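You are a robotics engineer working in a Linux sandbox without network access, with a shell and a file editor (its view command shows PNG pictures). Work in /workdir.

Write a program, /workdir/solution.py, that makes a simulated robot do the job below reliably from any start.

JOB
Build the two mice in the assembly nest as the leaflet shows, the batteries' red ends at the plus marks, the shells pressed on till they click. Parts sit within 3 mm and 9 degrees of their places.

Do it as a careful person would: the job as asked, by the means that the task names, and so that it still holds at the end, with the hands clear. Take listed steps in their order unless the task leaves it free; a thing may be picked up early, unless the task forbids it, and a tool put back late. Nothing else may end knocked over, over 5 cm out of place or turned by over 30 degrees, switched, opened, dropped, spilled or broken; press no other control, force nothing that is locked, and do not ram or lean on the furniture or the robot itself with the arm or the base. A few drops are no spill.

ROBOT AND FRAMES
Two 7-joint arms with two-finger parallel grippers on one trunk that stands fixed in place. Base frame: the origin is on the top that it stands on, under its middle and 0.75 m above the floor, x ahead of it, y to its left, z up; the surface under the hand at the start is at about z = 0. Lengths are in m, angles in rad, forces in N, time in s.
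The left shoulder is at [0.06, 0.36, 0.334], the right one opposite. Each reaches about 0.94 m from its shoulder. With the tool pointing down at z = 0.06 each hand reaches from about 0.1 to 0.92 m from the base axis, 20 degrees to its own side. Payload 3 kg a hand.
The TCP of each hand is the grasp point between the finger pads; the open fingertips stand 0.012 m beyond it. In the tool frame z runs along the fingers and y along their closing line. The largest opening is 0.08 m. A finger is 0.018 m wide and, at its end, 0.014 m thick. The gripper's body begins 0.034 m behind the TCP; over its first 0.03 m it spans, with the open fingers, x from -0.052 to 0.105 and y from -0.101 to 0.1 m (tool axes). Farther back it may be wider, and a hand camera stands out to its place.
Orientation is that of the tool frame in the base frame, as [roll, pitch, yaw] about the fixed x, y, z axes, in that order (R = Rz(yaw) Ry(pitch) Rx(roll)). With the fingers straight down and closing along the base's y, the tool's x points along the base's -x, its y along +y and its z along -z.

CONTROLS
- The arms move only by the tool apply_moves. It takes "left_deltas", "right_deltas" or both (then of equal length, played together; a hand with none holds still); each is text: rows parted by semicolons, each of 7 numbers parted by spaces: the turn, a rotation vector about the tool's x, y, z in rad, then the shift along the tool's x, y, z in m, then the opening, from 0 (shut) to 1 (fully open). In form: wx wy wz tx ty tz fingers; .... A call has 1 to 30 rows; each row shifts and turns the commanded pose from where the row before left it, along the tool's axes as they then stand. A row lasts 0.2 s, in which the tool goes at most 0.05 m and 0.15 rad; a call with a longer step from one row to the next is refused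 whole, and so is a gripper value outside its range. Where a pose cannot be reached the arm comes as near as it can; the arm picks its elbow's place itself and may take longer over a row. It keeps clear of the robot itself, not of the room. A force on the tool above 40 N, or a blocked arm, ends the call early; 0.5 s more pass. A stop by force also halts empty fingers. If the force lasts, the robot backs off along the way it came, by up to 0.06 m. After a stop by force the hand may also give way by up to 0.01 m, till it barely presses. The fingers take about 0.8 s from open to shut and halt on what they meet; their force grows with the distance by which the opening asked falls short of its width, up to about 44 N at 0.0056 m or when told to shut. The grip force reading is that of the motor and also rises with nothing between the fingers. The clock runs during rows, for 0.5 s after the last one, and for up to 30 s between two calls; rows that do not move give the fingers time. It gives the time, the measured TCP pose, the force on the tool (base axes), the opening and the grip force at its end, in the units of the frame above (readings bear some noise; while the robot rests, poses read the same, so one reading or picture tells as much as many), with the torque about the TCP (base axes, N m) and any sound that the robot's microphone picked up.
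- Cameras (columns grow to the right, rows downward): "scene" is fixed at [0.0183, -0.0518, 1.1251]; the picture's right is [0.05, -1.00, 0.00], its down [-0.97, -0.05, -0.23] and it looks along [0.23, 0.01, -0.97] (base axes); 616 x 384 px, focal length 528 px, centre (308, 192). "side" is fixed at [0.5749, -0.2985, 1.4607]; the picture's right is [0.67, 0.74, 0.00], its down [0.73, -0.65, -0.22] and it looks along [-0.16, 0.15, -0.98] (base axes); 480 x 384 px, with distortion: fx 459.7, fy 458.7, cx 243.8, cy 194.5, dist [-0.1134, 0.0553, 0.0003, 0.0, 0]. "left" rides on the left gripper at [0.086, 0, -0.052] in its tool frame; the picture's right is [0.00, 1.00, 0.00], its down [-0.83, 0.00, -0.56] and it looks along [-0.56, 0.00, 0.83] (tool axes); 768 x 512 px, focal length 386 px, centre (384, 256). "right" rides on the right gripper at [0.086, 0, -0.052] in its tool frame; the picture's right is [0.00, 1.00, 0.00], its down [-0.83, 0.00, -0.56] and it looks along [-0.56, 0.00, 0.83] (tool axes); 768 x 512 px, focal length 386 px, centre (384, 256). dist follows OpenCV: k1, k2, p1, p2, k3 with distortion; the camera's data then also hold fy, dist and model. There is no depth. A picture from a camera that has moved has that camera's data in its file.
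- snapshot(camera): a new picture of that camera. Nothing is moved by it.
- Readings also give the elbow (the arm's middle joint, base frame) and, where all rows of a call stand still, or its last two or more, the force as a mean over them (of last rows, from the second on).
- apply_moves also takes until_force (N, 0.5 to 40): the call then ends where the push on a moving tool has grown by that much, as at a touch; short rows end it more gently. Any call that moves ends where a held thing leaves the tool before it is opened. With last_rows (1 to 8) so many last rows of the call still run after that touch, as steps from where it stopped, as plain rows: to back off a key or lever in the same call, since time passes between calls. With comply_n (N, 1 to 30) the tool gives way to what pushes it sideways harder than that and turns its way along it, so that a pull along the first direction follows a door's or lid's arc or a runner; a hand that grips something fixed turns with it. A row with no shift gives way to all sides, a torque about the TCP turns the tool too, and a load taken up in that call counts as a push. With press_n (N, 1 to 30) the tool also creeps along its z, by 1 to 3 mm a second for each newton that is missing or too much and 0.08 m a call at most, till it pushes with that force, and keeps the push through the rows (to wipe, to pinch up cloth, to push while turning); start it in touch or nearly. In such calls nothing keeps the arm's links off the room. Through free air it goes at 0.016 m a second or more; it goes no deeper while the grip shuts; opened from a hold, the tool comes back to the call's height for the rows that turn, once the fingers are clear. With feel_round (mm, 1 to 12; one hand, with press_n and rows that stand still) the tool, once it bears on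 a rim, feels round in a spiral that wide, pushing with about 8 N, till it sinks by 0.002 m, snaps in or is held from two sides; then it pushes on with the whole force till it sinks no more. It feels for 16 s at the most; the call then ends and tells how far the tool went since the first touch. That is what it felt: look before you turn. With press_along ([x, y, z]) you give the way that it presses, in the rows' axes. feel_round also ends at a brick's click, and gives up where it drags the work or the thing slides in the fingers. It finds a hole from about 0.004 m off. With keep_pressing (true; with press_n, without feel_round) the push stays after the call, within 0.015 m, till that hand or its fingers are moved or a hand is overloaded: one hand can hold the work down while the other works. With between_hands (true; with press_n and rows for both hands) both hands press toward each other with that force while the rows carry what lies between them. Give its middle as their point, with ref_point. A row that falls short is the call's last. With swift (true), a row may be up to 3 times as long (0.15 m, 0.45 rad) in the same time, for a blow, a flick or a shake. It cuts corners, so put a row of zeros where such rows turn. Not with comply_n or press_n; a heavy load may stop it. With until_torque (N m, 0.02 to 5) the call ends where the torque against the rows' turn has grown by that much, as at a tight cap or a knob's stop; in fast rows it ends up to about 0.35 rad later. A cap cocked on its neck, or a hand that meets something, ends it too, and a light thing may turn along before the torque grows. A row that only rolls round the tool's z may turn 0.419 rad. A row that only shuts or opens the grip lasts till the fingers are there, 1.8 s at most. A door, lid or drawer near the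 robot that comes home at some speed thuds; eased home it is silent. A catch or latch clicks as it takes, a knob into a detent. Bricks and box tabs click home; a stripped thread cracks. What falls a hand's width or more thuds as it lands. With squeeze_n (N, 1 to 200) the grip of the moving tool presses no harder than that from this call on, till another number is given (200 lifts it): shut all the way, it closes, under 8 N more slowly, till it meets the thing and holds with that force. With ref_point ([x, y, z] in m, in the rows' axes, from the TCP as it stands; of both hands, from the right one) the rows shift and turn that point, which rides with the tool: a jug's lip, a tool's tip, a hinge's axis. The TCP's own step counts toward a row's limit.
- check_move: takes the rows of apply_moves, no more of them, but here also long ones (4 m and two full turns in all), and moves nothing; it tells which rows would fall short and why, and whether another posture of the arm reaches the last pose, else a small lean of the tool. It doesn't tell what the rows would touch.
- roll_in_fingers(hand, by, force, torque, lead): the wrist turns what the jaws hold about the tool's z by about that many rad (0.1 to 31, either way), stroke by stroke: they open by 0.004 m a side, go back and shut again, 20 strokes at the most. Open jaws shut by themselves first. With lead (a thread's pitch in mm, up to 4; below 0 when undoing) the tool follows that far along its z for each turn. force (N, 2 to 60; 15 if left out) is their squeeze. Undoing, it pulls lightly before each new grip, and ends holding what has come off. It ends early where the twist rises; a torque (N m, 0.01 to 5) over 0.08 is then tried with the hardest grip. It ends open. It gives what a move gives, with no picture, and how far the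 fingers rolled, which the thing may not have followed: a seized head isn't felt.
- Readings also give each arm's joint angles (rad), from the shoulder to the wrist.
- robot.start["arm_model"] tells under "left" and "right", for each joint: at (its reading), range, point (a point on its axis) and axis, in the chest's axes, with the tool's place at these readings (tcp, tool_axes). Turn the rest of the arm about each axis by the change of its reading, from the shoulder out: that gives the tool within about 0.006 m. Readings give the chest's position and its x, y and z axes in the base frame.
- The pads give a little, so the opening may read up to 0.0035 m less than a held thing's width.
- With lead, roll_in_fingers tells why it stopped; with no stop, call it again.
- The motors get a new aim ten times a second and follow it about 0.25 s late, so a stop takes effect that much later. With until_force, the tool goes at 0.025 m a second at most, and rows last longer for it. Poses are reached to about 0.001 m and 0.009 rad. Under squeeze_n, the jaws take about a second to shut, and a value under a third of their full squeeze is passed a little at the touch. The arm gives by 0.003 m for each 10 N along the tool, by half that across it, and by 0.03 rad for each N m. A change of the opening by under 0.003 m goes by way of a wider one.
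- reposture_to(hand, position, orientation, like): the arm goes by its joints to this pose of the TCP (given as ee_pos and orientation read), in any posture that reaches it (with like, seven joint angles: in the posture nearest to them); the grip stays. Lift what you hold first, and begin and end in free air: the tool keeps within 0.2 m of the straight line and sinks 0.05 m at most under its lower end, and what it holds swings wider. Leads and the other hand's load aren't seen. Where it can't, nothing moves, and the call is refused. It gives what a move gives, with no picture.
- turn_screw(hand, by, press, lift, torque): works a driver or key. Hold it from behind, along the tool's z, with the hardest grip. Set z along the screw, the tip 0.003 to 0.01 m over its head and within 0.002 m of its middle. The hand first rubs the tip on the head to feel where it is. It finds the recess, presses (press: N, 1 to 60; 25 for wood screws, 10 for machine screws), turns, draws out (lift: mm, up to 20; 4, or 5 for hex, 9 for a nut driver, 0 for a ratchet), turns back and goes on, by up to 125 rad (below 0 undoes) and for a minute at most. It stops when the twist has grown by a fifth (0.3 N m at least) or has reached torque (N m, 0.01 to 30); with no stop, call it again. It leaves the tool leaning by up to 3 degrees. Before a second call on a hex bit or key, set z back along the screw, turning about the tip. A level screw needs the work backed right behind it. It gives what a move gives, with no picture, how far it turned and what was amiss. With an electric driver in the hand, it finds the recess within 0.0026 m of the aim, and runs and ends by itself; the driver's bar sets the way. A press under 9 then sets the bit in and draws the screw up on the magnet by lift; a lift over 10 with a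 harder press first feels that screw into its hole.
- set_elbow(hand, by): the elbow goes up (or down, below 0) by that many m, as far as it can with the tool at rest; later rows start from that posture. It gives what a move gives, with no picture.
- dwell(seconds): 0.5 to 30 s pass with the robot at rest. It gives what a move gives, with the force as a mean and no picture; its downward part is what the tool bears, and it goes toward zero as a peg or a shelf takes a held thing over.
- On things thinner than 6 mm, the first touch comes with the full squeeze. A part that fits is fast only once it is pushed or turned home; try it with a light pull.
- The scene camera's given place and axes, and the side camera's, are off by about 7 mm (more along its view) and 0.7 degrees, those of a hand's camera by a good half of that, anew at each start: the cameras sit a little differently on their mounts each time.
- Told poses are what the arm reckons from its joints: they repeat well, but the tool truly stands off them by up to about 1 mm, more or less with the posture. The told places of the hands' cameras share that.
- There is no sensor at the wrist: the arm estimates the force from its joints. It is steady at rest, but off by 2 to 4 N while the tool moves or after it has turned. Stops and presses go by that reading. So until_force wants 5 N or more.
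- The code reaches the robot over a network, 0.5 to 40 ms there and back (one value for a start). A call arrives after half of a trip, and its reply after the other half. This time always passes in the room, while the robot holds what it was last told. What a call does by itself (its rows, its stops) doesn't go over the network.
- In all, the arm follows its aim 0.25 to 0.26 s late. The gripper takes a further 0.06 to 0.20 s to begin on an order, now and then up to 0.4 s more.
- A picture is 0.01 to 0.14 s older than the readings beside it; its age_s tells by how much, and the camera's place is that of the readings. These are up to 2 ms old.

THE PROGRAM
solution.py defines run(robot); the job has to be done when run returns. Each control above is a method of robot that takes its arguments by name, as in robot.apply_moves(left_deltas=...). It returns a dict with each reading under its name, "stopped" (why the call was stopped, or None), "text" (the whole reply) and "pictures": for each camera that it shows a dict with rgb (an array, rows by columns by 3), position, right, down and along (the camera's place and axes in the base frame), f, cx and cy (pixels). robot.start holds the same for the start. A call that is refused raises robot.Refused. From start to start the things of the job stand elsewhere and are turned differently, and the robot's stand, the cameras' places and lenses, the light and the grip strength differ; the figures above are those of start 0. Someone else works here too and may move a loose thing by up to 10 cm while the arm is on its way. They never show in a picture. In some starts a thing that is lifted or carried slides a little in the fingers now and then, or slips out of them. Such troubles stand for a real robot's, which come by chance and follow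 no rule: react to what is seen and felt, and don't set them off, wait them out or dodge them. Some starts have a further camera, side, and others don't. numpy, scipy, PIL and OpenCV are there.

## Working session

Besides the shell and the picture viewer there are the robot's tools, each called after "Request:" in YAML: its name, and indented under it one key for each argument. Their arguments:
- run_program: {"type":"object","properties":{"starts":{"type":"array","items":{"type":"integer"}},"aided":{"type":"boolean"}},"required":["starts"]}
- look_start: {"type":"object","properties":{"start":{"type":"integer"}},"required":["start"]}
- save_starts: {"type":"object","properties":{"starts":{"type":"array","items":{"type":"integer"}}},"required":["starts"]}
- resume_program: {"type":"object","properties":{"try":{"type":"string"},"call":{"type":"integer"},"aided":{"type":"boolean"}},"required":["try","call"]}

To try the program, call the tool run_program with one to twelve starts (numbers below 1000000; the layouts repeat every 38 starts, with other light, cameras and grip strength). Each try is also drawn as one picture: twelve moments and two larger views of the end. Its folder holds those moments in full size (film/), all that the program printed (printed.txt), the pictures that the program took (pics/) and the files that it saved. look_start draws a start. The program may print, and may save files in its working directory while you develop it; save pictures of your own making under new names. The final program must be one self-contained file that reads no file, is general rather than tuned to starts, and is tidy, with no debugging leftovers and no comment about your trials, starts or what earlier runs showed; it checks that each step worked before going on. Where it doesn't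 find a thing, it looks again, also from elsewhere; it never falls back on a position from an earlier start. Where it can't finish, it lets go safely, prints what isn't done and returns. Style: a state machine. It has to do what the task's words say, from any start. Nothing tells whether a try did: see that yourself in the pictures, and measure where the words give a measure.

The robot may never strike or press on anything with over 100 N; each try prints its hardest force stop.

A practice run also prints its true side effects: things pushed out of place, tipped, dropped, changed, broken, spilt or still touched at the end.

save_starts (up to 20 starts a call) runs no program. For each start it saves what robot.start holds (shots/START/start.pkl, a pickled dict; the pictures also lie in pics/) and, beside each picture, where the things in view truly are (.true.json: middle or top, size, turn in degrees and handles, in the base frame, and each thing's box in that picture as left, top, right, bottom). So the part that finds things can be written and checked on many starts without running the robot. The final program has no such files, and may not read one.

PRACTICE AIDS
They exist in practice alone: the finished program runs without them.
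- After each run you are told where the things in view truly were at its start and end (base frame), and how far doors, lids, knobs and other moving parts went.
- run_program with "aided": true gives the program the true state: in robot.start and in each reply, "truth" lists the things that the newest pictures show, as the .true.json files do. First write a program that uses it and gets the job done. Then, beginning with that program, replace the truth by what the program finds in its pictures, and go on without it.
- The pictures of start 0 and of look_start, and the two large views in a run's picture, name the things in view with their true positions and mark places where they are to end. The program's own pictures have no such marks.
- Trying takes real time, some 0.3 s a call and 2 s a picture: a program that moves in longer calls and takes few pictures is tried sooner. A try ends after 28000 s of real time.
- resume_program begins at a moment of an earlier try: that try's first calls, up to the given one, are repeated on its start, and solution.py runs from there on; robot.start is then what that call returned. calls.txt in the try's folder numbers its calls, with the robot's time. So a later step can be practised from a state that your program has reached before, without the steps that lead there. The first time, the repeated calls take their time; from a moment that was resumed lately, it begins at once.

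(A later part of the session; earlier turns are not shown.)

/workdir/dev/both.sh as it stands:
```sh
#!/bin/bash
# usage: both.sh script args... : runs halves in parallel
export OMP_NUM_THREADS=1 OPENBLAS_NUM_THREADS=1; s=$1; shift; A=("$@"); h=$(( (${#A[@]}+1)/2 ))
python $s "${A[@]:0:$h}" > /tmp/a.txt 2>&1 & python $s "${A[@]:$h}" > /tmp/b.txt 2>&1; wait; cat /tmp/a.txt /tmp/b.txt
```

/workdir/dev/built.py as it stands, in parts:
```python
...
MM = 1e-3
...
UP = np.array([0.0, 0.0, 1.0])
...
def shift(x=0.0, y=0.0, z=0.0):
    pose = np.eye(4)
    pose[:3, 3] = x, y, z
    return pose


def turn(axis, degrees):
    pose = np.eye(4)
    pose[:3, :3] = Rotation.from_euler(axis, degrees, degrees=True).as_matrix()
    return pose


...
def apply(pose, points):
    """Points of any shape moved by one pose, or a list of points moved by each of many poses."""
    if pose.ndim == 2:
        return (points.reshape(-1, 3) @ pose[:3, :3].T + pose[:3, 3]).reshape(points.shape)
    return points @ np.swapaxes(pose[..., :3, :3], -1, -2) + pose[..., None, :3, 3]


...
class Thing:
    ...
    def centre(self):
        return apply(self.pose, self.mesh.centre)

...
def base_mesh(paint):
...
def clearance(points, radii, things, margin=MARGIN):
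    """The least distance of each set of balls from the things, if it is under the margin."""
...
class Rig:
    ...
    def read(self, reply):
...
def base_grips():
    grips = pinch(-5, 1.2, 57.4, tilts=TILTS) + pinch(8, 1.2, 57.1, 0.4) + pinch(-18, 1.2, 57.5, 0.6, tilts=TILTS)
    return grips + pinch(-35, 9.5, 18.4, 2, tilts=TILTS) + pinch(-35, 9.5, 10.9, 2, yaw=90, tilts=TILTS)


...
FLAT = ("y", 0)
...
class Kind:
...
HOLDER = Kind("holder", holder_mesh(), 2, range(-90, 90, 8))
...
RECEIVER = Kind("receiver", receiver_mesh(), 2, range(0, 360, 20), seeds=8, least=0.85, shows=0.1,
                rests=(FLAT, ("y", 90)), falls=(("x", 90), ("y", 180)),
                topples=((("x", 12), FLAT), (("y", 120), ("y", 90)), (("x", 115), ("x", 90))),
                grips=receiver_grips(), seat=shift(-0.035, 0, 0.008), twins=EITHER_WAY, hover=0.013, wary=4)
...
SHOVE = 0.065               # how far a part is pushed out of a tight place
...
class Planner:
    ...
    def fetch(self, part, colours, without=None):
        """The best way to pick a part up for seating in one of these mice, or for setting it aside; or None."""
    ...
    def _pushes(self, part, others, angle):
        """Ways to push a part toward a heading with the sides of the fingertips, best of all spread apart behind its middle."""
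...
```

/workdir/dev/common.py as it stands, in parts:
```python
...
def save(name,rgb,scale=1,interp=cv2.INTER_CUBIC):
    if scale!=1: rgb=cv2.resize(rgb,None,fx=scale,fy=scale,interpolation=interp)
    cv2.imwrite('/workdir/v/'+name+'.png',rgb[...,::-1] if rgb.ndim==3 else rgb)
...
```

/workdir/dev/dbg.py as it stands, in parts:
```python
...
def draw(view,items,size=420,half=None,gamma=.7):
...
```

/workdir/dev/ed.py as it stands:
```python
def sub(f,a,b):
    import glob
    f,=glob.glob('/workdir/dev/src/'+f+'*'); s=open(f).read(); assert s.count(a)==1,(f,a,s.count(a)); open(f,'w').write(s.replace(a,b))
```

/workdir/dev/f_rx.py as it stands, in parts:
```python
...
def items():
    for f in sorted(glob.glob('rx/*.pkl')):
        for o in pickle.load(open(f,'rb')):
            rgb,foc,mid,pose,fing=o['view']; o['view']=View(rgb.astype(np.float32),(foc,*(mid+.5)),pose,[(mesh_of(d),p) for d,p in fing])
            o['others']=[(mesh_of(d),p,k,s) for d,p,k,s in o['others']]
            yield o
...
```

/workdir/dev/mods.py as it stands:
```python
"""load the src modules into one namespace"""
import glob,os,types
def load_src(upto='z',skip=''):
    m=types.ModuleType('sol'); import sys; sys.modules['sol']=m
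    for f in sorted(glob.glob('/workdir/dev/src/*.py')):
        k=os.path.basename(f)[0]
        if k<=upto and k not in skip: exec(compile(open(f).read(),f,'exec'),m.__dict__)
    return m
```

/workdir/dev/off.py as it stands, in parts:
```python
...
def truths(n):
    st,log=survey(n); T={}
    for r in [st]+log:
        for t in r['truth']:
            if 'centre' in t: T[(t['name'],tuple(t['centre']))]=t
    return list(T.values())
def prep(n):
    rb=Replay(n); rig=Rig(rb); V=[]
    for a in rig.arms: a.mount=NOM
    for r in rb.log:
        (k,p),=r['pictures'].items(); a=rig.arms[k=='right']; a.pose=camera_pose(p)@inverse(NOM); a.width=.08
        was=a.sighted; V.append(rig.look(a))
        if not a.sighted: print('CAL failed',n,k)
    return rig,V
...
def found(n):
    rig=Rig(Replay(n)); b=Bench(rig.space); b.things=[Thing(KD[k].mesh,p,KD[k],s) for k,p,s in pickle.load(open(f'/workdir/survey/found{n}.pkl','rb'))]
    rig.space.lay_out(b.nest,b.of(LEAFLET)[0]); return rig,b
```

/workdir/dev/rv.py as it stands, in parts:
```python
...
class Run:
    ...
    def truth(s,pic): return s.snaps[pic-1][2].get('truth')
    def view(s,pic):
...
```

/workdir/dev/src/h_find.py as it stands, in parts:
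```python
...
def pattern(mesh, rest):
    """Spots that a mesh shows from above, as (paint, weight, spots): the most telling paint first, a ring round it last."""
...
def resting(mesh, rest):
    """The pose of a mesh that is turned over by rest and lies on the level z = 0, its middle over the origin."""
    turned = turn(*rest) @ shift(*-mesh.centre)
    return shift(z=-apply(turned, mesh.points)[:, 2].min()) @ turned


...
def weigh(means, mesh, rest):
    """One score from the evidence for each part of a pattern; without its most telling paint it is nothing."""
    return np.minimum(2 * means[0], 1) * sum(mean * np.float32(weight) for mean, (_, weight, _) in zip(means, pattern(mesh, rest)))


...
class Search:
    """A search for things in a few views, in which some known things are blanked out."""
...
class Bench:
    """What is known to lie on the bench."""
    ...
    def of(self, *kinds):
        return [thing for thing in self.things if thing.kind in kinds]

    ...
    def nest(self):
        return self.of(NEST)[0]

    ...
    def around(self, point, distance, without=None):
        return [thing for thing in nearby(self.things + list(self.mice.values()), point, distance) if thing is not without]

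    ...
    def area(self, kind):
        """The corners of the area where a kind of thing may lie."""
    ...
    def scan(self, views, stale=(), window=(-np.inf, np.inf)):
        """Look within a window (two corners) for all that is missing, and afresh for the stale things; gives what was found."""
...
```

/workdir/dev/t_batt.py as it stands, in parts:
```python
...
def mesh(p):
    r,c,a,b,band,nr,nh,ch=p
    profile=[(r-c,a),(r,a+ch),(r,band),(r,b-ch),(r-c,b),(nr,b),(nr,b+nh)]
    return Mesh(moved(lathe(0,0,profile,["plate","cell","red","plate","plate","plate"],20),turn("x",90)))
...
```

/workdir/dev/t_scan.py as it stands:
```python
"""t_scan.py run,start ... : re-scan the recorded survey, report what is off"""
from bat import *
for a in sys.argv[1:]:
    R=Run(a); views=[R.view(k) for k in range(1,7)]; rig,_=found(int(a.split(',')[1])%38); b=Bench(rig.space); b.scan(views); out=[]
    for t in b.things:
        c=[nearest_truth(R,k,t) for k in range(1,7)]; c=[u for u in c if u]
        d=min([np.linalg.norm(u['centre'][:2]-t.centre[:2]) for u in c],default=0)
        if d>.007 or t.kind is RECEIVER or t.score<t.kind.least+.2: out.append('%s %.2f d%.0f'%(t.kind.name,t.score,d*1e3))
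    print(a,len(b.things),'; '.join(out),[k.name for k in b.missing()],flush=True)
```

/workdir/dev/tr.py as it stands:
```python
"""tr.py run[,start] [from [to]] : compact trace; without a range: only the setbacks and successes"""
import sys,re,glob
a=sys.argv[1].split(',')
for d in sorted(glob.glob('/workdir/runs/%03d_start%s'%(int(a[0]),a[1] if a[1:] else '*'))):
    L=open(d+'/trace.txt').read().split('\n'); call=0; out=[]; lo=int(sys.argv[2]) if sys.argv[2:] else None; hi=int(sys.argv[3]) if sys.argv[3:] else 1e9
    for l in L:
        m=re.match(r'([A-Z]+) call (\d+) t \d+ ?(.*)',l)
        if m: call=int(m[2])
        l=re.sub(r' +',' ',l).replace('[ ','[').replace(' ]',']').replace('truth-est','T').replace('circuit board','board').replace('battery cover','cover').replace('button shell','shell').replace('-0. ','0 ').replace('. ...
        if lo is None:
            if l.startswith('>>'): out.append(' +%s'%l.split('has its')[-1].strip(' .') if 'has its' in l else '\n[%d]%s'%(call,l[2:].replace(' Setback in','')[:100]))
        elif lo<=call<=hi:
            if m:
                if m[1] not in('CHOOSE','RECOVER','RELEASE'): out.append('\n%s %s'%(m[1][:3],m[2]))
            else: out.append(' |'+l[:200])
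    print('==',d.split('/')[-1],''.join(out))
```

```bash
cd /workdir/dev; cat > t_rank.py <<'E'
"""rank of the true receivers among the seeds, for several values of hidden ring evidence"""
from bat import *
_plan=S.Search._plan
def ranks(views,rig,b,T,hid):
    s=Search(views,rig.space.stands+[t for t in b.things if t.kind is not RECEIVER],[])
    kind=RECEIVER; mesh=kind.mesh; rest=FLAT; lying=resting(mesh,rest); cell=.002; area=b.area(kind); low=area[0]; border=int((mesh.radius+.03)/cell)
    rows,columns=((area[1]-low)/cell).astype(int)+1; shape=rows+2*border,columns+2*border
    plan=functools.cache(lambda paint,z:s._plan(paint,(*(low-border*cell),z*2*cell),cell,shape))
    out=[]
    for h in hid:
        def mean(paint,w,spots):
            cells=(spots/(cell,cell,2*cell)).round().astype(int)+(border,border,0)
            P=functools.cache(lambda z:np.where(np.abs(plan(paint,z)-.1)<1e-5,h,plan(paint,z)) if w<0 else plan(paint,z))
            return sum(P(z)[i:i+rows,j:j+columns] for i,j,z in cells)/len(cells)
        sc=np.max([weigh([mean(p,w,apply(turn('z',y)@lying,q)) for p,w,q in pattern(mesh,rest)],mesh,rest) for y in range(0,180,20)],axis=0)
        r={}
        for k in range(40):
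            i,j=np.unravel_index(sc.argmax(),sc.shape); p=low+cell*np.array([i,j])
            for m,u in enumerate(T):
                if np.linalg.norm(u['centre'][:2]-p)<.009: r.setdefault(m,k)
            sc[max(i-3,0):i+4,max(j-3,0):j+4]=-1
        out.append([r.get(m,99) for m in range(len(T))])
    return out
for a in sys.argv[1:]:
    if ',' in a:
        R=Run(a); rig,_=found(int(a.split(',')[1])%38); views=[R.view(k) for k in range(1,7)]; b=Bench(rig.space); b.scan(views)
        T=list({tuple(u['centre']):u for k in range(1,7) for u in R.truth(k) if 'receiver' in u['name'] and u['centre'][1]<b.nest.centre[1]+.55}.values())
    else:
        rig,views=prep(int(a)); _,b=found(int(a)); T=[u for u in truths(int(a)) if 'receiver' in u['name'] and u['centre'][1]<b.nest.centre[1]+.55]
    o=ranks(views,rig,b,T,(.1,.5,.9))
    if np.max(o)>3: print(a,o,flush=True)
E
./both.sh t_rank.py $(seq 0 37) $(ls -d ../runs/029* ../runs/030* | sed 's/.*runs\/0//; s/_start/,/')
```

```text
8 [[0, 4], [0, 2], [0, 2]]
9 [[0, 8], [0, 2], [0, 1]]
26 [[5, 0], [1, 0], [1, 0]]
30,67 [[0, 11], [0, 1], [0, 1]]
```

```bash
cd /workdir/dev; cat > e1.py <<'E'
from ed import sub
sub('h_','''    def _plan(self, paint, origin, cell, shape):
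        """The evidence for a paint on a level grid; near views count most."""
        total, weight = np.full(shape, 1e-7, np.float32), np.full(shape, 1e-6, np.float32)''','''    def _plan(self, paint, unseen, origin, cell, shape):
        """The evidence for a paint on a level grid, or a given value where no view shows it; near views count most."""
        total, weight = np.full(shape, 1e-6 * unseen, np.float32), np.full(shape, 1e-6, np.float32)''')
sub('h_','''        plan = functools.cache(lambda paint, z: self._plan(paint, (*(low - border * cell), z * 2 * cell), cell, shape))

        def mean(paint, spots):
            cells = (spots / (cell, cell, 2 * cell)).round().astype(int) + (border, border, 0)
            return sum(plan(paint, z)[i:i + rows, j:j + columns] for i, j, z in cells) / len(cells)

        turned = [turn("z", yaw) @ lying for yaw in kind.yaws]
        scores = np.array([weigh([mean(paint, apply(pose, spots)) for paint, _, spots in pattern(mesh, rest)], mesh, rest)
                           for pose in turned])''','''        plan = functools.cache(lambda paint, unseen, z: self._plan(paint, unseen, (*(low - border * cell), z * 2 * cell), cell, shape))

        def mean(pose, paint, weight, spots):
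            cells = (apply(pose, spots) / (cell, cell, 2 * cell)).round().astype(int) + (border, border, 0)
            unseen = 0.5 if weight < 0 and kind is RECEIVER else 0.1    # or the shadow beside a known thing would pass for it
            return sum(plan(paint, unseen, z)[i:i + rows, j:j + columns] for i, j, z in cells) / len(cells)

        turned = [turn("z", yaw) @ lying for yaw in kind.yaws]
        scores = np.array([weigh([mean(pose, *group) for group in pattern(mesh, rest)], mesh, rest) for pose in turned])''')
E
python e1.py; ./both.sh t_scan.py 30,67 30,56; ./both.sh t_find.py $(seq 0 37)
```

```text
30,67 18 receiver 1.89 d3; receiver 1.51 d0 []
30,56 18 receiver 1.80 d1; receiver 1.68 d1 []
1 18 16s blubas 1.04 !3mm 179deg(0.22,-0.01)t0
7 18 19s cirboa 0.78
10 18 17s whe 0.87
11 18 17s blubatcov 1.23 !7mm -94deg(0.54,-0.53)t0; whibatcov 0.92 !2mm 29deg(0.61,0.30)t0
12 18 19s cirboa 0.74 !7mm 21deg(0.15,0.21)t24; whe 0.86
15 18 17s whe 0.90
20 18 13s rec 1.00 !8mm 1deg(0.57,-0.61)t0
21 18 15s whe 0.92
24 18 18s whe 0.81
26 18 18s whibatcov 1.09 !4mm 94deg(0.34,0.47)t0; whe 0.90
28 18 17s blubatcov 1.11 !10mm 109deg(0.14,-0.48)t0
30 18 15s whe 0.92; whe 0.90
36 18 13s whibatcov 1.16 !7mm 13deg(0.12,0.11)t0
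```

```bash
cd /workdir/dev; python tr.py 30,54 | cut -c1-200; python tr.py 30,54 10 75 | cut -c1-330; grep -n "left the tool\|short" ../runs/031_start89/calls.txt | cut -c1-200; sed -n 60,75p ../runs/031_start89/calls.txt | cut -c1-160
```

```text
== 030_start54 
[25] GRASP: the blue base doesn't show where it lay
[36] GRASP: the left arm was stopped: stopped in row 6 (left hand): the held thing left the tool; the co +white base
[74] GRASP: the blue base doesn't show where it lay
[117] ALIGN: the blue base has shifted in the fingers +blue base +board +board +wheel +wheel +battery
[273] ALIGN: the left arm was stopped: stopped (left hand): the held thing left the tool; the commanded p
[281] GRASP: the battery doesn't show where it lay +battery +receiver +receiver +blue shell +white shell +blue cover +white cover
[525] Both mice are built.
== 030_start54 
EXA 23 | found blue base 1.43; blue shell 1.34 pic 8
PLA 25 | pick right grip 62 cost 2.0 total 8.0 gap 12 [408.8 -104.6 8.1] ['blue'] [0.7 0.1 0 2.7 0 0.3 -1] T [0.2 -0.4 -0.1] tilt 0/0
GRA 25 | refit blue base [0.1 0 0.2 0.2 0 0.1] 0.48 pic 9 T [0.1 -0.4 -0.3] tilt 0/0 |>> Setback in GRASP: the blue base doesn't show where it lay
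EXA 31 | found holder 1.34; white base 1.49 pic 10
PLA 36 | pick left grip 0 cost 0.0 total 0.4 gap 12 [410.8 224.7 7.9] ['white'] [0.4 0.1 0 2.8 0 0.3 0.3] T [-0.8 0.3 0.1] tilt 0/0
GRA 36 | refit white base [0.1 0.6 0 0.2 -0.2 0.1] 0.82 pic 11 T [-0.9 -0.3 0] tilt 0/0 | call 43 apply_moves stopped in row 6 (left hand): the held thing left the tool; the commanded pose is now the measured one None |>> Setback in GRASP: the left arm was stopped: stopped in row 6 (left hand): the held thing left the tool; the 
SEA 43 | found white base 1.49; white shell 1.47 pic 12
EXA 46 | found white base 1.48; white shell 1.46 pic 13
PLA 48 | pick right grip 0 cost 0.0 total 0.3 gap 12 [406.9 226 7.9] ['white'] [1 0.7 0 1.7 0 0.7 1.1] T [-0.9 0 0.1] tilt 0/0
GRA 48 | refit white base [-0.8 0 0.2 0.1 0.1 -0.2] 0.75 pic 14 T [-0.2 -0.1 -0.1] tilt 0/0
INS 58 | grip [0 0 -0.1] [-0.2 0.1 -0.4] moved 0.5 score 0.42 w 56.0 pic 15 T [-0.1 -0.5 -0.2] tilt 0/0 | put white cost 0.2 [360 94.9 33.3] [1 0.4 0 2.2 0 0.5 1]
ALI 59 | grip [-0.3 0 0.1] [0.1 -0.1 -0] moved 0.3 score 0.44 w 56.0 pic 16 T [-0.2 0.1 0.1] tilt 0/0 | refit nest [0.6 0.2 -0.1 0.4 0.1 0.1] 0.69 pic 16 
LOW 62 | lowered [-0.9 0.6 -0.1 0 0 -0] F [0.8 0.1 0.1] []
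CHE 66 | refit nest [0 0.2 -0.2 -0.2 0 -0] 0.71 pic 17  | refit white base [0.7 0.2 0.5 -0.1 -0.3 -0] 0.62 pic 17 T [-0.4 -0.3 -0.2] tilt 0/0 |>> The white mouse has its white base.
EXA 70 | found blue base 1.41; blue shell 1.35 pic 18
PLA 74 | pick right grip 62 cost 2.0 total 8.0 gap 12 [409.2 -104.4 8.2] ['blue'] [0.7 0.1 0 2.7 0 0.3 -1] T [-0.2 -0.6 -0.2] tilt 0/0
GRA 74 | refit blue base [-0.2 -0.3 0.2 0.2 0 -0] 0.50 pic 19 T [0 -0.3 -0.4] tilt 0/0 |>> Setback in GRASP: the blue base doesn't show where it lay
60 127.6 s apply_moves
61 129.4 s apply_moves
62 131.1 s apply_moves
63 131.1 s snapshot
64 134.8 s reposture_to
65 136.6 s reposture_to
66 138.7 s apply_moves
67 138.7 s snapshot
68 142.6 s apply_moves
69 146.2 s apply_moves
70 147.6 s apply_moves
71 148.7 s apply_moves
72 150.0 s apply_moves
73 151.3 s apply_moves
74 151.3 s snapshot
75 152.7 s apply_moves
```

```bash
cd /workdir/dev; python - <<'E'
import re,glob,numpy as np
out={}
for d in sorted(glob.glob('../runs/02[6-9]*')+glob.glob('../runs/030*')):
    st=''
    try: L=open(d+'/trace.txt').read().split('\n')
    except: continue
    for l in L:
        m=re.match(r'([A-Z]+) call',l)
        if m: st=m[1]
        m=re.match(r'   refit (.*?) \[.*\] (\d\.\d\d) pic (\d+) truth-est \[(.*?)\]',l)
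        if m and st=='GRASP':
            e=np.array([float(x) for x in m[4].split()]); k=m[1]
            out.setdefault(k,[]).append((float(m[2]),np.hypot(*e[:2]),d[-12:],m[3]))
for k,v in out.items():
    g=np.sort([s for s,e,_,_ in v if e<2]); print(k,len(g),g[:8],'BAD',[(s,round(e)) for s,e,_,_ in v if e>=2][:14])
E
```

```text
white base 63 [0.62 0.64 0.66 0.67 0.69 0.71 0.71 0.72] BAD [(0.02, 55), (0.02, 68), (0.0, 62)]
blue base 77 [0.47 0.47 0.48 0.5  0.53 0.54 0.57 0.57] BAD [(0.0, 88)]
circuit board 137 [0.51 0.54 0.56 0.57 0.57 0.57 0.59 0.61] BAD [(0.0, 75), (0.0, 100), (0.0, 89)]
wheel 95 [0.45 0.51 0.55 0.62 0.64 0.68 0.69 0.7 ] BAD [(0.87, 2)]
battery 120 [0.46 0.55 0.6  0.62 0.63 0.63 0.66 0.68] BAD [(0.27, 467), (0.06, 130), (0.13, 131), (0.38, 135), (0.01, 127), (0.0, 93), (0.58, 3), (0.58, 2), (0.62, 2), (0.64, 3), (0.15, 4)]
blue battery cover 48 [0.44 0.47 0.48 0.49 0.5  0.51 0.51 0.52] BAD [(0.48, 3), (0.46, 3), (0.44, 3), (0.46, 2), (0.45, 3), (0.41, 3)]
receiver 117 [0.69 0.7  0.75 0.76 0.77 0.78 0.78 0.79] BAD [(0.23, 8), (0.27, 113), (0.36, 113), (0.04, 100), (0.09, 5), (0.52, 8), (0.44, 228), (0.31, 172), (0.06, 176)]
blue button shell 40 [0.42 0.43 0.44 0.44 0.45 0.46 0.46 0.46] BAD [(0.0, 94)]
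white button shell 51 [0.56 0.68 0.69 0.69 0.69 0.69 0.7  0.7 ] BAD [(0.0, 78), (0.0, 88)]
white battery cover 47 [0.51 0.57 0.66 0.67 0.69 0.69 0.69 0.71] BAD []
```

```bash
cd /workdir/dev; cat > e1.py <<'E'
from ed import sub
sub('g_','shows: float = 0.5  ','shows: float = 0.45 ')
sub('g_','''BASES = {colour: Kind(f"{colour} base", base_mesh(colour), grips=base_grips(), seat=shift(y=y, z=0.0198), hover=0.022)''','''BASES = {colour: Kind(f"{colour} base", base_mesh(colour), shows=0.35, grips=base_grips(), seat=shift(y=y, z=0.0198), hover=0.022)''')
E
python e1.py; cat x_drop.py; cat src/i_plan.py
```

```text
"""recovery practice (starts 380..759): the fingers let one part of each kind fall on its way"""
import numpy as np
def install(job,S,log,N):
    R=np.random.default_rng(N); rig=job.rig; swing=rig.swing; seen={}
    words=('base','board','wheel','battery','receiver','shell','cover')
    due={w:{int(R.integers(2))} for w in words}; due['wheel']={0,1}; due['receiver']={0,1}
    done=set()
    def g(arm,joints,pose=None):
        if arm.load and job.put and job.put.colour:
            w=arm.load.kind.name.split()[-1]; k=int(len(job.steps[0])==1)
            if k in due[w] and (w,k) not in done:
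                done.add((w,k)); way=job.space.route(arm,joints,job.space.other(arm).joints)
                if way is not None:
                    path=np.vstack([arm.joints,way]); f=R.uniform(0.1,0.9)*(len(path)-1); i=int(f)
                    swing(arm,path[i]+(f-i)*(path[i+1]-path[i]))
                    rig.jaws(arm,arm.width+0.012); rig.jaws(arm,0,arm.load.kind.squeeze)
                    log('   LET FALL',w,arm.pose[:3,3]*1e3,arm.width)
                    if arm.width<0.002: arm.before=arm.pose; raise S.Setback('TEST drop of the '+arm.load.kind.name)
        return swing(arm,joints,pose)
    rig.swing=g
# ---------------------------------------------------------------- choosing arms, grips and places

CARRY = HEADROOM + 0.012    # the height at which a load's lowest point travels
DETOUR = 6                  # the cost of setting a part down and gripping it anew
FUSSY = 8                   # how much more a grip's cost counts when the part is to be seated from it
LEVEL = 100 * DEG           # the fingers always point further down than this
WRITHING = np.array([0.1, 0.1, 0.5, 0.1, 1, 0.3, 0.05])     # the cost of turning each joint by 1 rad with a load
SHOVE = 0.065               # how far a part is pushed out of a tight place


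@dataclass(eq=False)
class Reach:
    """How an arm brings its tool down to a pose, to pick a part up, put it down, press it or push it."""
    arm: Arm
    pose: np.ndarray
    rise: float                 # how far above the pose the arm arrives and leaves
    cost: float
    gap: float                  # how much wider than what they hold the fingers open
    joints: np.ndarray = None   # the posture up there
    grip: Grip = None
    host: Thing = None          # what the part is put on, if not on the bench
    place: np.ndarray = None    # the part's pose on the host, or on the bench
    colour: str = None          # the mouse that it is seated in
    drop: float = 0.0           # how far above that place the fingers must let go
    push: np.ndarray = None     # the motion that follows, if the part is pushed
    later: float = 0.0          # the cost of the further detours that the part will need from that place

    @property
    def raised(self):
        return shift(z=self.rise) @ self.pose

    @property
    def stations(self):
        return [self.raised, self.pose] + ([] if self.push is None else [self.push @ self.pose])

    @property
    def target(self):
        return self.host.pose @ self.place if self.host else self.place


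def gripping(part, grip):
    """The tool's pose for a grip on a part, raised a little if the fingertips would touch the bench."""
    pose = part.pose @ grip.tool
    return shift(z=np.clip(0.8 * MM - fingers_at(pose, grip.span)[:, 2].min(), 0, 2 * MM)) @ pose


def finger_cost(pose, width, gap, things):
    """How tight it is for the fingers at a pose, shut on a part and opened by a gap; infinite if they touch something."""
    points = np.vstack([fingers_at(pose, width), fingers_at(pose, width + gap)])
    room, side_room = clearance(np.stack([points, points + 3 * MM * UP]), 0, things + [TABLE], 4 * MM)
    return 2 - side_room / (2 * MM) if room > 0.3 * MM else np.inf


def rise_for(tool, part):
    return max(CARRY - min(part.points[:, 2].min(), tool[2, 3] - TIP), 0.035)


class Planner:
    def __init__(self, space, bench):
        self.space, self.bench = space, bench
        self.spoilt = Counter()     # what has gone wrong with this step so far, as extra cost
        self.missed = []            # the reaches of this step that an arm didn't get to

    def _posed(self, reaches, things, start=None):
        """Those reaches that an arm can make, each with its best posture, cheapest first; a load is brought from the posture start."""
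        found = []
        for arm in self.space.arms:
            own, other = [reach for reach in reaches if reach.arm is arm], self.space.other(arm)
            if not own:
                continue
            joints, strain = arm.postures(np.array([reach.stations for reach in own]))
            smooth = np.abs(np.diff(joints, axis=1)).max((1, 3)) < 0.6
            writhing = 0 if start is None else np.abs(joints[:, 0] - start) @ WRITHING
            missed = sum(np.abs(joints[:, 0] - reach.joints).max(-1) < 0.4 for reach in self.missed if reach.arm is arm)
            cost = np.where(smooth, strain.max(1) + writhing + 2 * missed, np.inf)
            which, kind = np.nonzero(np.isfinite(cost))
            room = self.space.body_room(arm, joints[which, :, kind], things + [TABLE], other.rest).min(-1)
            cost[which, kind] += np.where(room > 0.003, 40 * (MARGIN - room) + 500 * np.maximum(0.0055 - room, 0), np.inf)
            apart = np.linalg.norm(arm.wrist(joints[which, 0, kind]) - other.shoulder, axis=-1)
            cost[which, kind] += 400 * np.maximum(SHY_OF_SHOULDER - apart, 0)
            found += [replace(reach, joints=joints[k, 0, cost[k].argmin()], cost=reach.cost + cost[k].min())
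                      for k, reach in enumerate(own) if np.isfinite(cost[k].min())]
        return sorted(found, key=lambda reach: reach.cost)

    def _in_the_way(self, things, point):
        return nearby(things + self.space.stands + self.space.berths + self.space.tall, point, 0.06)

    # ------------------------------------------------------------ picking up

    def picks(self, part, others, costs):
        """Ways to pick a part up, by its grips with a cost between two bounds."""
        reaches, close = [], self._in_the_way(others, part.centre)
        for grip in part.kind.grips:
            if costs[0] <= grip.cost < costs[1] and lean(part.pose @ grip.tool) > LEVEL:
                pose = gripping(part, grip)
                cost, gap = min((finger_cost(pose, grip.span, gap, close) + extra, gap) for gap, extra in ((0.012, 0), (0.006, 0.6)))
                reaches += [Reach(arm, pose, rise_for(pose, part), cost + grip.cost + self.spoilt[arm, grip], gap, grip=grip)
                            for arm in self.space.arms if np.isfinite(cost)]
        return self._posed(reaches, others + [part])

    def fetch(self, part, colours, without=None):
        """The best way to pick a part up for seating in one of these mice, or for setting it aside; or None."""
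        others = [thing for thing in self.bench.around(part.centre, 0.3, part) if thing is not without]
        options = []
        for costs in itertools.pairwise((0, 0.5, 1.5, 2.5, np.inf)):
            for pick in self.picks(part, others, costs)[:12]:
                if not options or pick.cost + FUSSY * pick.grip.cost < min(total for total, _, _ in options):
                    seating = self.seating(pick, part, pick.grip.held, colours)
                    options += [(pick.cost + seating.cost + FUSSY * pick.grip.cost, pick, seating)] if seating else []
                options.append((pick.cost + self.detour(part), pick, None))
            options.sort(key=lambda option: option[0])
            while options and options[0][0] < costs[1] + self.detour(part) + 1:
                total, pick, put = options.pop(0)
                put = put or self.standing(pick, part, pick.grip.held)
                if put and put.later:
                    bisect.insort(options, (total + put.later, pick, replace(put, later=0)), key=lambda option: option[0])
                elif put and self._passable(pick, part, put):
                    return replace(pick, cost=total)
        return None

    def _passable(self, pick, part, put):
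        """Whether there are ways for the arm to get to a part and to carry it on."""
        arm, beside = copy.copy(pick.arm), self.space.other(pick.arm).rest
        arm.joints, arm.load, arm.grip, arm.width = pick.joints, part, pick.grip.held, pick.grip.width
        if self.space.route(arm, put.joints, beside) is None:
            return False
        arm.load = None
        return self.space.route(arm, arm.rest, beside) is not None

    def detour(self, part):
        return DETOUR * (3 if part.kind is WHEEL else 1) + self.spoilt[part.kind]

    # ------------------------------------------------------------ putting down

    def _placings(self, pick, part, held, goals):
        """Ways to put down a part that is held at this pose in the fingers; each goal is a host, a pose on it and a mouse's colour."""
        arm, width, kind, reaches = pick.arm, pick.grip.width, part.kind, []
        held = upright(kind, held, -UP)
        for host, place, colour in goals:
            goal = replace(part, pose=place if host is None else host.pose @ place)
            pose = goal.pose @ inverse(held)
            if lean(pose) < LEVEL:
                continue
            fall = 0 if host else max(MM - fingers_at(pose, width)[:, 2].min(), 0)
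            drop, gap = (kind.drop, 0.004) if colour and kind.drop else (fall, 0.008)
            pose = shift(z=drop) @ pose
            cost = finger_cost(pose, width, gap, self.bench.around(goal.centre, 0.06, part))
            if np.isfinite(cost) and fall < 0.008:
                reaches.append(Reach(arm, pose, rise_for(pose, goal), cost, gap, host=host, place=place, colour=colour, drop=drop))
        return self._posed(reaches, self.bench.around(self.bench.nest.centre, 1, part), pick.joints)

    def seating(self, pick, part, held, colours):
        """The best way to seat a held part in one of these mice, or None."""
        goals = [(self.bench.mice.get(colour, self.bench.nest), part.kind.seat @ twin, colour)
                 for colour in colours for twin in part.kind.twins]
        return next(iter(self._placings(pick, part, held, goals)), None)

    def _free_spots(self, arm, part):
        """Spots on the bench with room for a part, within easy reach of this arm and of one that reaches the nest."""
        nest = self.bench.nest.centre
        spots = np.array([(x, nest[1] + y, 0.004) for x in np.arange(0.14, 0.6, 0.02) for y in np.arange(-0.48, 0.49, 0.02)])
        things = self.bench.around(nest, 1, part) + self.space.stands + self.space.berths + self.space.tall
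        room = clearance(spots[:, None], part.mesh.radius, things, 0.05)

        def stretch(arm, points):
            return np.maximum(np.abs(np.linalg.norm((points - arm.shoulder)[..., :2], axis=-1) - 0.51) - 0.17, 0)

        cost = 60 * (0.05 - room) + np.linalg.norm(spots - nest, axis=1) + 20 * stretch(arm, spots)
        cost += 20 * np.min([stretch(other, spots) + stretch(other, nest) for other in self.space.arms], axis=0)
        cost[room < 0.005] = np.inf
        for _ in range(6):
            best = spots[cost.argmin()]
            if np.isfinite(cost.min()):
                yield best[:2]
            cost[np.linalg.norm(spots - best, axis=1) < 0.07] = np.inf

    def standing(self, pick, part, held):
        """The best way to set a held part down where it can be picked up well, or None."""
        kind, fallback = part.kind, None
        if kind is WHEEL:
            wheels = [wheel for wheel in self.bench.of(WHEEL) if wheel is not part]
            goals = [(holder, CRADLE @ twin, None) for holder in self.bench.of(HOLDER) for twin in EITHER_WAY
                     if not any(overlap(holder, wheel) for wheel in wheels)]
            for reach in self._placings(pick, part, held, goals):
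                return reach
        spots = list(self._free_spots(pick.arm, part))
        for slant, rest in (*zip(kind.rests, kind.rests), *kind.topples, *zip(kind.falls, kind.falls)):
            lying, later = resting(part.mesh, slant), DETOUR * (2 + kind.falls.index(rest) if rest in kind.falls else 0)
            for spot in spots:
                goals = [(None, shift(*spot) @ turn("z", yaw) @ lying @ twin, None)
                         for yaw in range(0, 360, 45) for twin in kind.twins[:1 if slant is FLAT else 2]]
                for reach in self._placings(pick, part, held, goals)[:3]:
                    after = replace(part, pose=reach.place @ inverse(lying) @ resting(part.mesh, rest))
                    anew = self.picks(after, self.bench.around(after.centre, 0.2, part), (0, SURE))
                    if any(self._serves_nest(other.arm) for other in anew):
                        return replace(reach, later=later)
                    fallback = fallback or replace(reach, later=later + DETOUR)
            if fallback:
                return fallback
        return None

    def _serves_nest(self, arm):
        poses = [self.bench.nest.pose @ shift(x, y, 0.04) @ DOWN for x in (-0.035, 0.027) for y in COLOURS.values()]
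        return np.isfinite(arm.postures(np.array(poses))[1].min(1)).all()

    def destination(self, pick, colours):
        """Where the part goes next that was picked up in this way."""
        part, held = pick.arm.load, pick.arm.grip
        seating = self.seating(pick, part, held, colours)
        if seating and seating.cost + FUSSY * pick.grip.cost < self.detour(part):
            return seating
        return self.standing(pick, part, held) or seating

    def pressing(self, shell, colour):
        """The best way to set two fingertips on the dome of a shell that lies on its seat, or None."""
        mouse, x = self.bench.mice[colour], 0.022 * np.sign(shell.mesh.centre[0])
        poses = [mouse.pose @ shell.kind.seat @ shift(x, 0, shell.mesh.high[2] + TIP) @ twin @ DOWN for twin in EITHER_WAY]
        reaches = [Reach(arm, pose, rise_for(pose, shell), 0, 0.012, host=mouse, place=shell.kind.seat, colour=colour)
                   for arm in self.space.arms for pose in poses]
        return next(iter(self._posed(reaches, self.bench.around(shell.centre, 1))), None)

    # ------------------------------------------------------------ parts that can't be gripped as they lie

    def burden(self, part):
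        """A part that lies on this one, or None."""
        return next((other for other in self.bench.parts if other.kind is not WHEEL and other.centre[2] > part.centre[2] + MM
                     and other.mesh.radius < part.mesh.radius and lies_over(other, part)), None)

    def neighbours(self, part):
        """The parts round this one that could be moved away, nearest first."""
        others = [other for other in nearby(self.bench.parts, part.centre, 0.1) if other is not part and other.kind is not WHEEL]
        return [other for other in sorted(others, key=lambda other: np.linalg.norm(other.centre - part.centre)) if self.fetch(other, ())]

    def _pushes(self, part, others, angle):
        """Ways to push a part toward a heading with the sides of the fingertips, best of all spread apart behind its middle."""
        frame = shift(*part.centre[:2], max(part.points[:, 2].min(), 0)) @ turn("z", angle)
        outline, way = apply(inverse(frame), part.points), frame[:3, 0]
        close, breadth, push = self._in_the_way(others, part.centre), np.ptp(outline[:, 1]), shift(*way * SHOVE)
        poses = np.concatenate([shift(outline[:, 0].min() - 0.012, side * breadth) @ fingertip_poses() for side in both_ways(0.2, 0.36)])
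        spread = (np.abs(poses[:, 1, 1]) > 0.9) & (np.abs(poses[:, 2, 1]) < 0.1) & (np.abs(poses[:, 1, 3]) < 0.1 * breadth)
        costs = 1 - spread + 4 * np.abs(poses[:, 1, 3]) / breadth + (1 + poses[:, 2, 2])
        poses = frame @ poses
        balls, room = apply(poses, HAND_BALLS[:, :3]), np.full(len(poses), 0.01)
        for share, thing in itertools.product((0, 1, 0.5), close + self.space.fixed):
            free = room > 0
            room[free] = np.minimum(room[free], clearance(balls[free] + share * push[:3, 3], HAND_BALLS[:, 3], [thing], 0.01))
        steps, reaches = np.arange(0.03, -0.04, -0.002)[:, None, None] * way, []
        for k in sorted(np.flatnonzero(room > 0), key=lambda k: costs[k] - 400 * room[k])[:60]:
            gap = 0.45 * breadth * spread[k]
            points = fingers_at(poses[k], gap)[::3]
            touching = clearance(np.vstack([points, points + 0.006 * UP]) + steps, 0, [part], 0.004) < 0.002
            pose = shift(*steps[min(np.flatnonzero(touching).max(initial=0) + 1, len(steps) - 1), 0]) @ poses[k]
            cost = max(finger_cost(shift(*way * SHOVE * share) @ pose, gap, 0, close) for share in (0, 0.33, 0.67, 1))
            if np.isfinite(cost) and clearance(apply(pose, HAND_BALLS[:, :3]), HAND_BALLS[:, 3], [part]) > 0.008:
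                reaches += [Reach(arm, pose, rise_for(pose, part), cost + costs[k] + self.spoilt[arm, angle], gap, push=push)
                            for arm in self.space.arms]
        return self._posed(reaches, others)

    def shove(self, part, colours):
        """The best way to push a part out of a tight place, and whether it should then be fit to grip."""
        others = self.bench.around(part.centre, 0.3, part)
        walls, points = self.space.fixed + self.space.tall, part.points + 2 * MM * UP
        start = clearance(points, 0, others + walls, 0.003)
        headings = []
        for angle in range(0, 360, 20):
            way = turn("z", angle)[:3, 0] * SHOVE
            if clearance(points + np.array([0.33, 0.67, 1.2])[:, None, None] * way, 0, others + walls).min() >= start:
                headings.append((clearance((part.centre + way)[None], 0, walls + self.space.berths, 0.2)
                                 + clearance((part.centre + way)[None], 0, others, 0.06), angle))
        fallback = None
        for _, angle in sorted(headings, reverse=True):
            for reach in self._pushes(part, others, angle)[:1]:
                if self.fetch(replace(part, pose=reach.push @ part.pose), colours, part):
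                    return reach, True
                fallback = fallback or reach
        return fallback, False

    def remedy(self, part, colours):
        """For a part that can't be gripped: a neighbour to set aside, a way to push it, or None."""
        others = self.neighbours(part)
        for other in others:
            if self.fetch(part, colours, other):
                return other
        shove, promising = self.shove(part, colours)
        return shove if promising or not others else others[0]
```

```bash
cd /workdir/dev; time ./both.sh t_plan.py $(seq 0 37) | cut -c1-200 | tail -45
```

```text
0 26s nest
1 16s nest
2 13s 
3 13s nest
4 21s nest
5 26s 
6 15s nest nest
7 14s nest
8 17s 
9 32s blocker SHOVE receiver [-61.  22.] gap0 tilt14 c2.4
10 28s blocker ~bat:l g3.6 c11.6
11 16s nest
12 19s nest
13 15s nest
14 7s nest
15 8s nest
16 22s 
17 14s nest nest ~whibutshe:r g3.6 c11.2 SHOVE blue button shell [-61. -22.] gap0 tilt34 c3.4
18 20s nest
19 14s 
20 34s whe:r g1.1 c14.6 ~bat:r g5.8 c14.4
21 25s nest ~bat:l g5.6 c13.7
22 21s nest
23 18s 
24 47s ~bat:r g2.6 c12.2
25 23s nest nest
26 12s nest
27 29s nest nest whe:r g2.0 c19.9
28 29s nest ~whibutshe:r g4.1 c11.5
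29 25s nest ~bat:r g3.0 c10.7
30 21s ~rec:r g3.1 c10.9
31 14s nest nest
32 31s nest ~blubutshe:l g2.4 c11.2 ~blubatcov:l g4.3 c11.6
33 31s nest SHOVE circuit board [-32.  56.] gap0 tilt20 c6.9 ~cirboa:l g4.8 c14.4
34 45s blocker STUCK receiver at [0.28 0.15 0.  ]
35 13s nest
36 11s 
37 16s nest ~whibatcov:r g4.1 c11.5
real	7m41.355s
user	12m38.507s
sys	0m22.371s
```

```bash
cd /workdir/dev; cat t_plan.py; cat t_why.py | head -30; python - <<'E'
from off import *
rig,b=found(34)
for t in b.things:
    if np.linalg.norm(t.centre[:2]-(.28,.15))<.16: print(t.kind.name,(t.centre*1e3).round(),'%.2f'%t.score,t.pose[2,:3], np.degrees(np.arctan2(t.pose[1,0],t.pose[0,0])).round())
print([(u['name'],u['centre'],u['yaw'],u['tilt']) for u in truths(34) if np.linalg.norm(np.array(u['centre'][:2])-(.28,.15))<.1])
E
python tr.py 26,34 | cut -c1-200; grep -A2 "^PLAN.*receiver" ../runs/026_start34/trace.txt | cut -c1-200
```

```text
"""dry run of the planner on found layouts"""
from off import *
def gi(p,kind): return kind.grips.index(p.grip)
def dry(n):
    rig,b=found(n); P=Planner(rig.space,b); out=[]; cases=[]; t0=time.time()
    for a in rig.arms: a.joints=a.rest
    def move(part,colours,depth=0):
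        for _ in range(7):
            o=P.burden(part)
            if o: out.append('burden'); move(o,(),depth+1); continue
            pick=P.fetch(part,colours)
            if not pick:
                o=P.remedy(part,colours) if depth<2 else None
                if isinstance(o,Reach): out.append('SHOVE %s %s gap%.0f tilt%.0f c%.1f'%(part.kind.name,(o.push[:2,3]*1e3).round(),o.gap*1e3,180-lean(o.pose)/DEG,o.cost)); part.pose=o.push@part.pose; continue
                if not o: raise Setback('STUCK %s at %s'%(part.kind.name,part.centre.round(3)))
                out.append('blocker'); move(o,(),depth+1); continue
            a=pick.arm; a.load=part; a.grip=pick.grip.held; d=P.destination(pick,colours); a.load=None
            cases.append((n,a.name,pick.joints,d.joints,a.grip,part.kind.name,pick.grip.width,d.colour,pick.cost))
            nm=''.join(w[:3] for w in part.kind.name.split())
            if pick.grip.cost>2.4 or pick.cost>11 or os.environ.get('V'): out.append('%s%s:%s g%.1f c%.1f'%('' if d.colour else '~',nm,a.name[0],pick.grip.cost,pick.cost))
            part.pose=d.place if d.host is None else d.host.pose@d.place
            if d.colour:
                b.things.remove(part); b.built.append(part); P.spoilt.clear()
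                if d.colour in b.mice: m=b.mice[d.colour]; m.mesh=m.mesh.joined(part.mesh,d.place)
                else: b.mice[d.colour]=part
                return d.colour
            P.spoilt[part.kind]+=3
            if not colours: return
        raise Setback('LOOP '+part.kind.name)
    try:
        for p in [p for p in b.parts if lies_over(p,b.nest) and p.kind not in BASES.values()]: out.append('nest'); move(p,())
        for step in STEPS:
            pend=list(COLOURS)
            while pend:
                C=[(p,[c for c in pend if step[c] is p.kind]) for p in b.of(*[step[c] for c in pend])]
                C=[(f.cost if (f:=P.fetch(p,c)) else 99,p,c) for p,c in C]; _,p,c=min(C,key=lambda t:t[0])
                pend.remove(move(p,c))
    except Setback as e: out.append(str(e))
    os.makedirs('/workdir/cases',exist_ok=True); pickle.dump(cases,open(f'/workdir/cases/{n}.pkl','wb'))
    print(n,'%.0fs'%(time.time()-t0),' '.join(out),flush=True)
if __name__=='__main__':
    for n in map(int,sys.argv[1:]): dry(n)
from off import *
def why(sp,a,q,others):
    b=a.balls(q); r=a.radii; L=a.ball_links; o=sp.other(a); out,far,root=L>1,L>3,L<=1
    return dict(table=clearance(b[:,out],r[out],[TABLE]).min(),fix=clearance(b[:,out],r[out],sp.fixed).min(),tall=clearance(b[:,out],r[out],sp.tall).min(),things=clearance(b[:,out],r[out],others).min(),berth=clearance(b[:,far],r[far],sp.berths).min(),other=ball_gap(b,r,o.balls(o.rest),o.radii).min()-SHY_OF_OTHER,self=ball_gap(b[:,far],r[far],b[:,root],r[root]).min()-SHY_OF_SELF)
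for arg in sys.argv[1:]:
    n,x,y=arg.split(','); rig,b=found(int(n)); P=Planner(rig.space,b); sp=rig.space; p=min(b.parts,key=lambda t:np.hypot(*(t.centre[:2]-(float(x),float(y)))))
    others=[t for t in b.around(p.centre,.3,p) if not t.kind.grips or t.kind is WHEEL]; close=P._in_the_way(others,p.centre); res=[]
    for g in p.kind.grips:
        if lean(p.pose@g.tool)<LEVEL: continue
        pose=gripping(p,g); f=finger_cost(pose,g.span,.006,close)
        for a in rig.arms:
            j,s=a.postures(np.array([pose,shift(z=.07)@pose]))
            for k in np.flatnonzero(np.isfinite(s).all(0))[::2]:
                w=why(sp,a,j[:,k],others); res.append((min(w.values())-(.02 if np.isinf(f) else 0),a.name,g,f,pose,w))
    res.sort(key=lambda t:-t[0]); seen=set(); print(n,p.kind.name,(p.centre*1e3).round(1),'lean %.0f'%(lean(p.pose)/DEG))
    for m,an,g,f,pose,w in res:
        if g in seen: continue
        seen.add(g); print('  ',an,'cost %.1f w%.0f'%(g.cost,g.width*1e3),'tilt %.0f cam %.1f'%(180-lean(pose)/DEG,pose[2,0]),'f %.1f'%f,{k:round(float(v)*1e3) for k,v in w.items() if v<.008})
        if len(seen)>7: break
holder [294.  48.  14.] 1.09 [-0.  0.  1.] -1.0
white battery cover [335. 245.  15.] 1.63 [-0.  0.  1.] 85.0
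wheel [293.  48.  26.] 1.12 [-0.  0.  1.] -1.0
battery [150.  83.   5.] 1.56 [-0.  0.  1.] -31.0
receiver [275. 150.   4.] 1.30 [-1.   -0.01  0.02] 160.0
[('small receiver', [0.275, 0.15, 0.004], 88.0, 90)]
== 026_start34  +blue base +white base +board +board +wheel +wheel +battery +battery +receiver
[367] ALIGN: the left arm was stopped: it fell short
[377] LOWER: the receiver stopped 6.6 mm short
[385] LOWER: the receiver stopped 6.9 mm short
[393] LOWER: the receiver stopped 7.2 mm short +receiver +white shell +blue shell +white cover +blue cover
[581] Both mice are built.
PLAN call 305 t 575 receiver
   pick left grip 0 cost 0.0 total 0.3 gap 12 [ 314.9 -295.8    9.1] ['white', 'blue'] [ 1.2  0.8  0.   1.6 -0.   0.8  1.6] truth-est [-0.9 -0.2 -0.1] tilt 0/0
GRASP call 305 t 575 receiver
--
PLAN call 335 t 627 receiver
   shove right [-65.   0.   0.] [302.7 150.2  14. ] [ 0.  0. -1.] 0.0
SHOVE call 335 t 634 receiver
--
PLAN call 350 t 665 receiver
   pick left grip 103 cost 0.1 total 5.9 gap 12 [215.1 150.4   3.8] ['white'] [-0.3 -0.9  2.4  2.7  2.6 -0.2 -3.6] truth-est [-0.1 -0.4  0.2] tilt 90/88
GRASP call 350 t 665 receiver
```

```bash
cd /workdir/dev; python - <<'E'
from off import *
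rig,b=found(34); P=Planner(rig.space,b)
for a in rig.arms: a.joints=a.rest
p=min(b.parts,key=lambda t:np.hypot(*(t.centre[:2]-(.275,.15))))
b.things=[t for t in b.things if t is p or not t.kind.grips or t.kind.clicks]
print(p.pose.round(3)); others=b.around(p.centre,.3,p)
print('room',clearance(p.points,0,others,.02), p.points.min(0), p.points.max(0), b.of(HOLDER)[0].points.max(0),b.of(HOLDER)[1].points.max(0))
walls,points=rig.space.fixed+rig.space.tall,p.points+2*MM*UP; start=clearance(points,0,others+walls,.003); print(start)
for angle in range(0,360,20):
    way=turn('z',angle)[:3,0]*SHOVE; c=clearance(points+np.array([.33,.67,1.2])[:,None,None]*way,0,others+walls).min()
    if c>=start: r=P._pushes(p,others,angle); print(angle,'%.4f'%c,len(r), r and r[0].cost)
print(P.fetch(p,['white']))
rig,views=prep(34); v=views[2]; save('rv',draw(v,[(p.mesh,p.pose,[])]))
E
```

```text
[[-0.02 -0.01 -1.    0.28]
 [ 0.01 -1.    0.01  0.15]
 [-1.   -0.01  0.02  0.  ]
 [ 0.    0.    0.    1.  ]]
room 0.008520177852070945 [0.27 0.14 0.  ] [0.28 0.16 0.01] [ 0.27 -0.24  0.03] [0.34 0.13 0.03]
0.003
0 0.0088 0 []
20 0.0161 0 []
40 0.0114 0 []
80 0.0113 0 []
100 0.0250 0 []
120 0.0250 0 []
140 0.0221 0 []
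160 0.0156 0 []
180 0.0083 0 []
None
```

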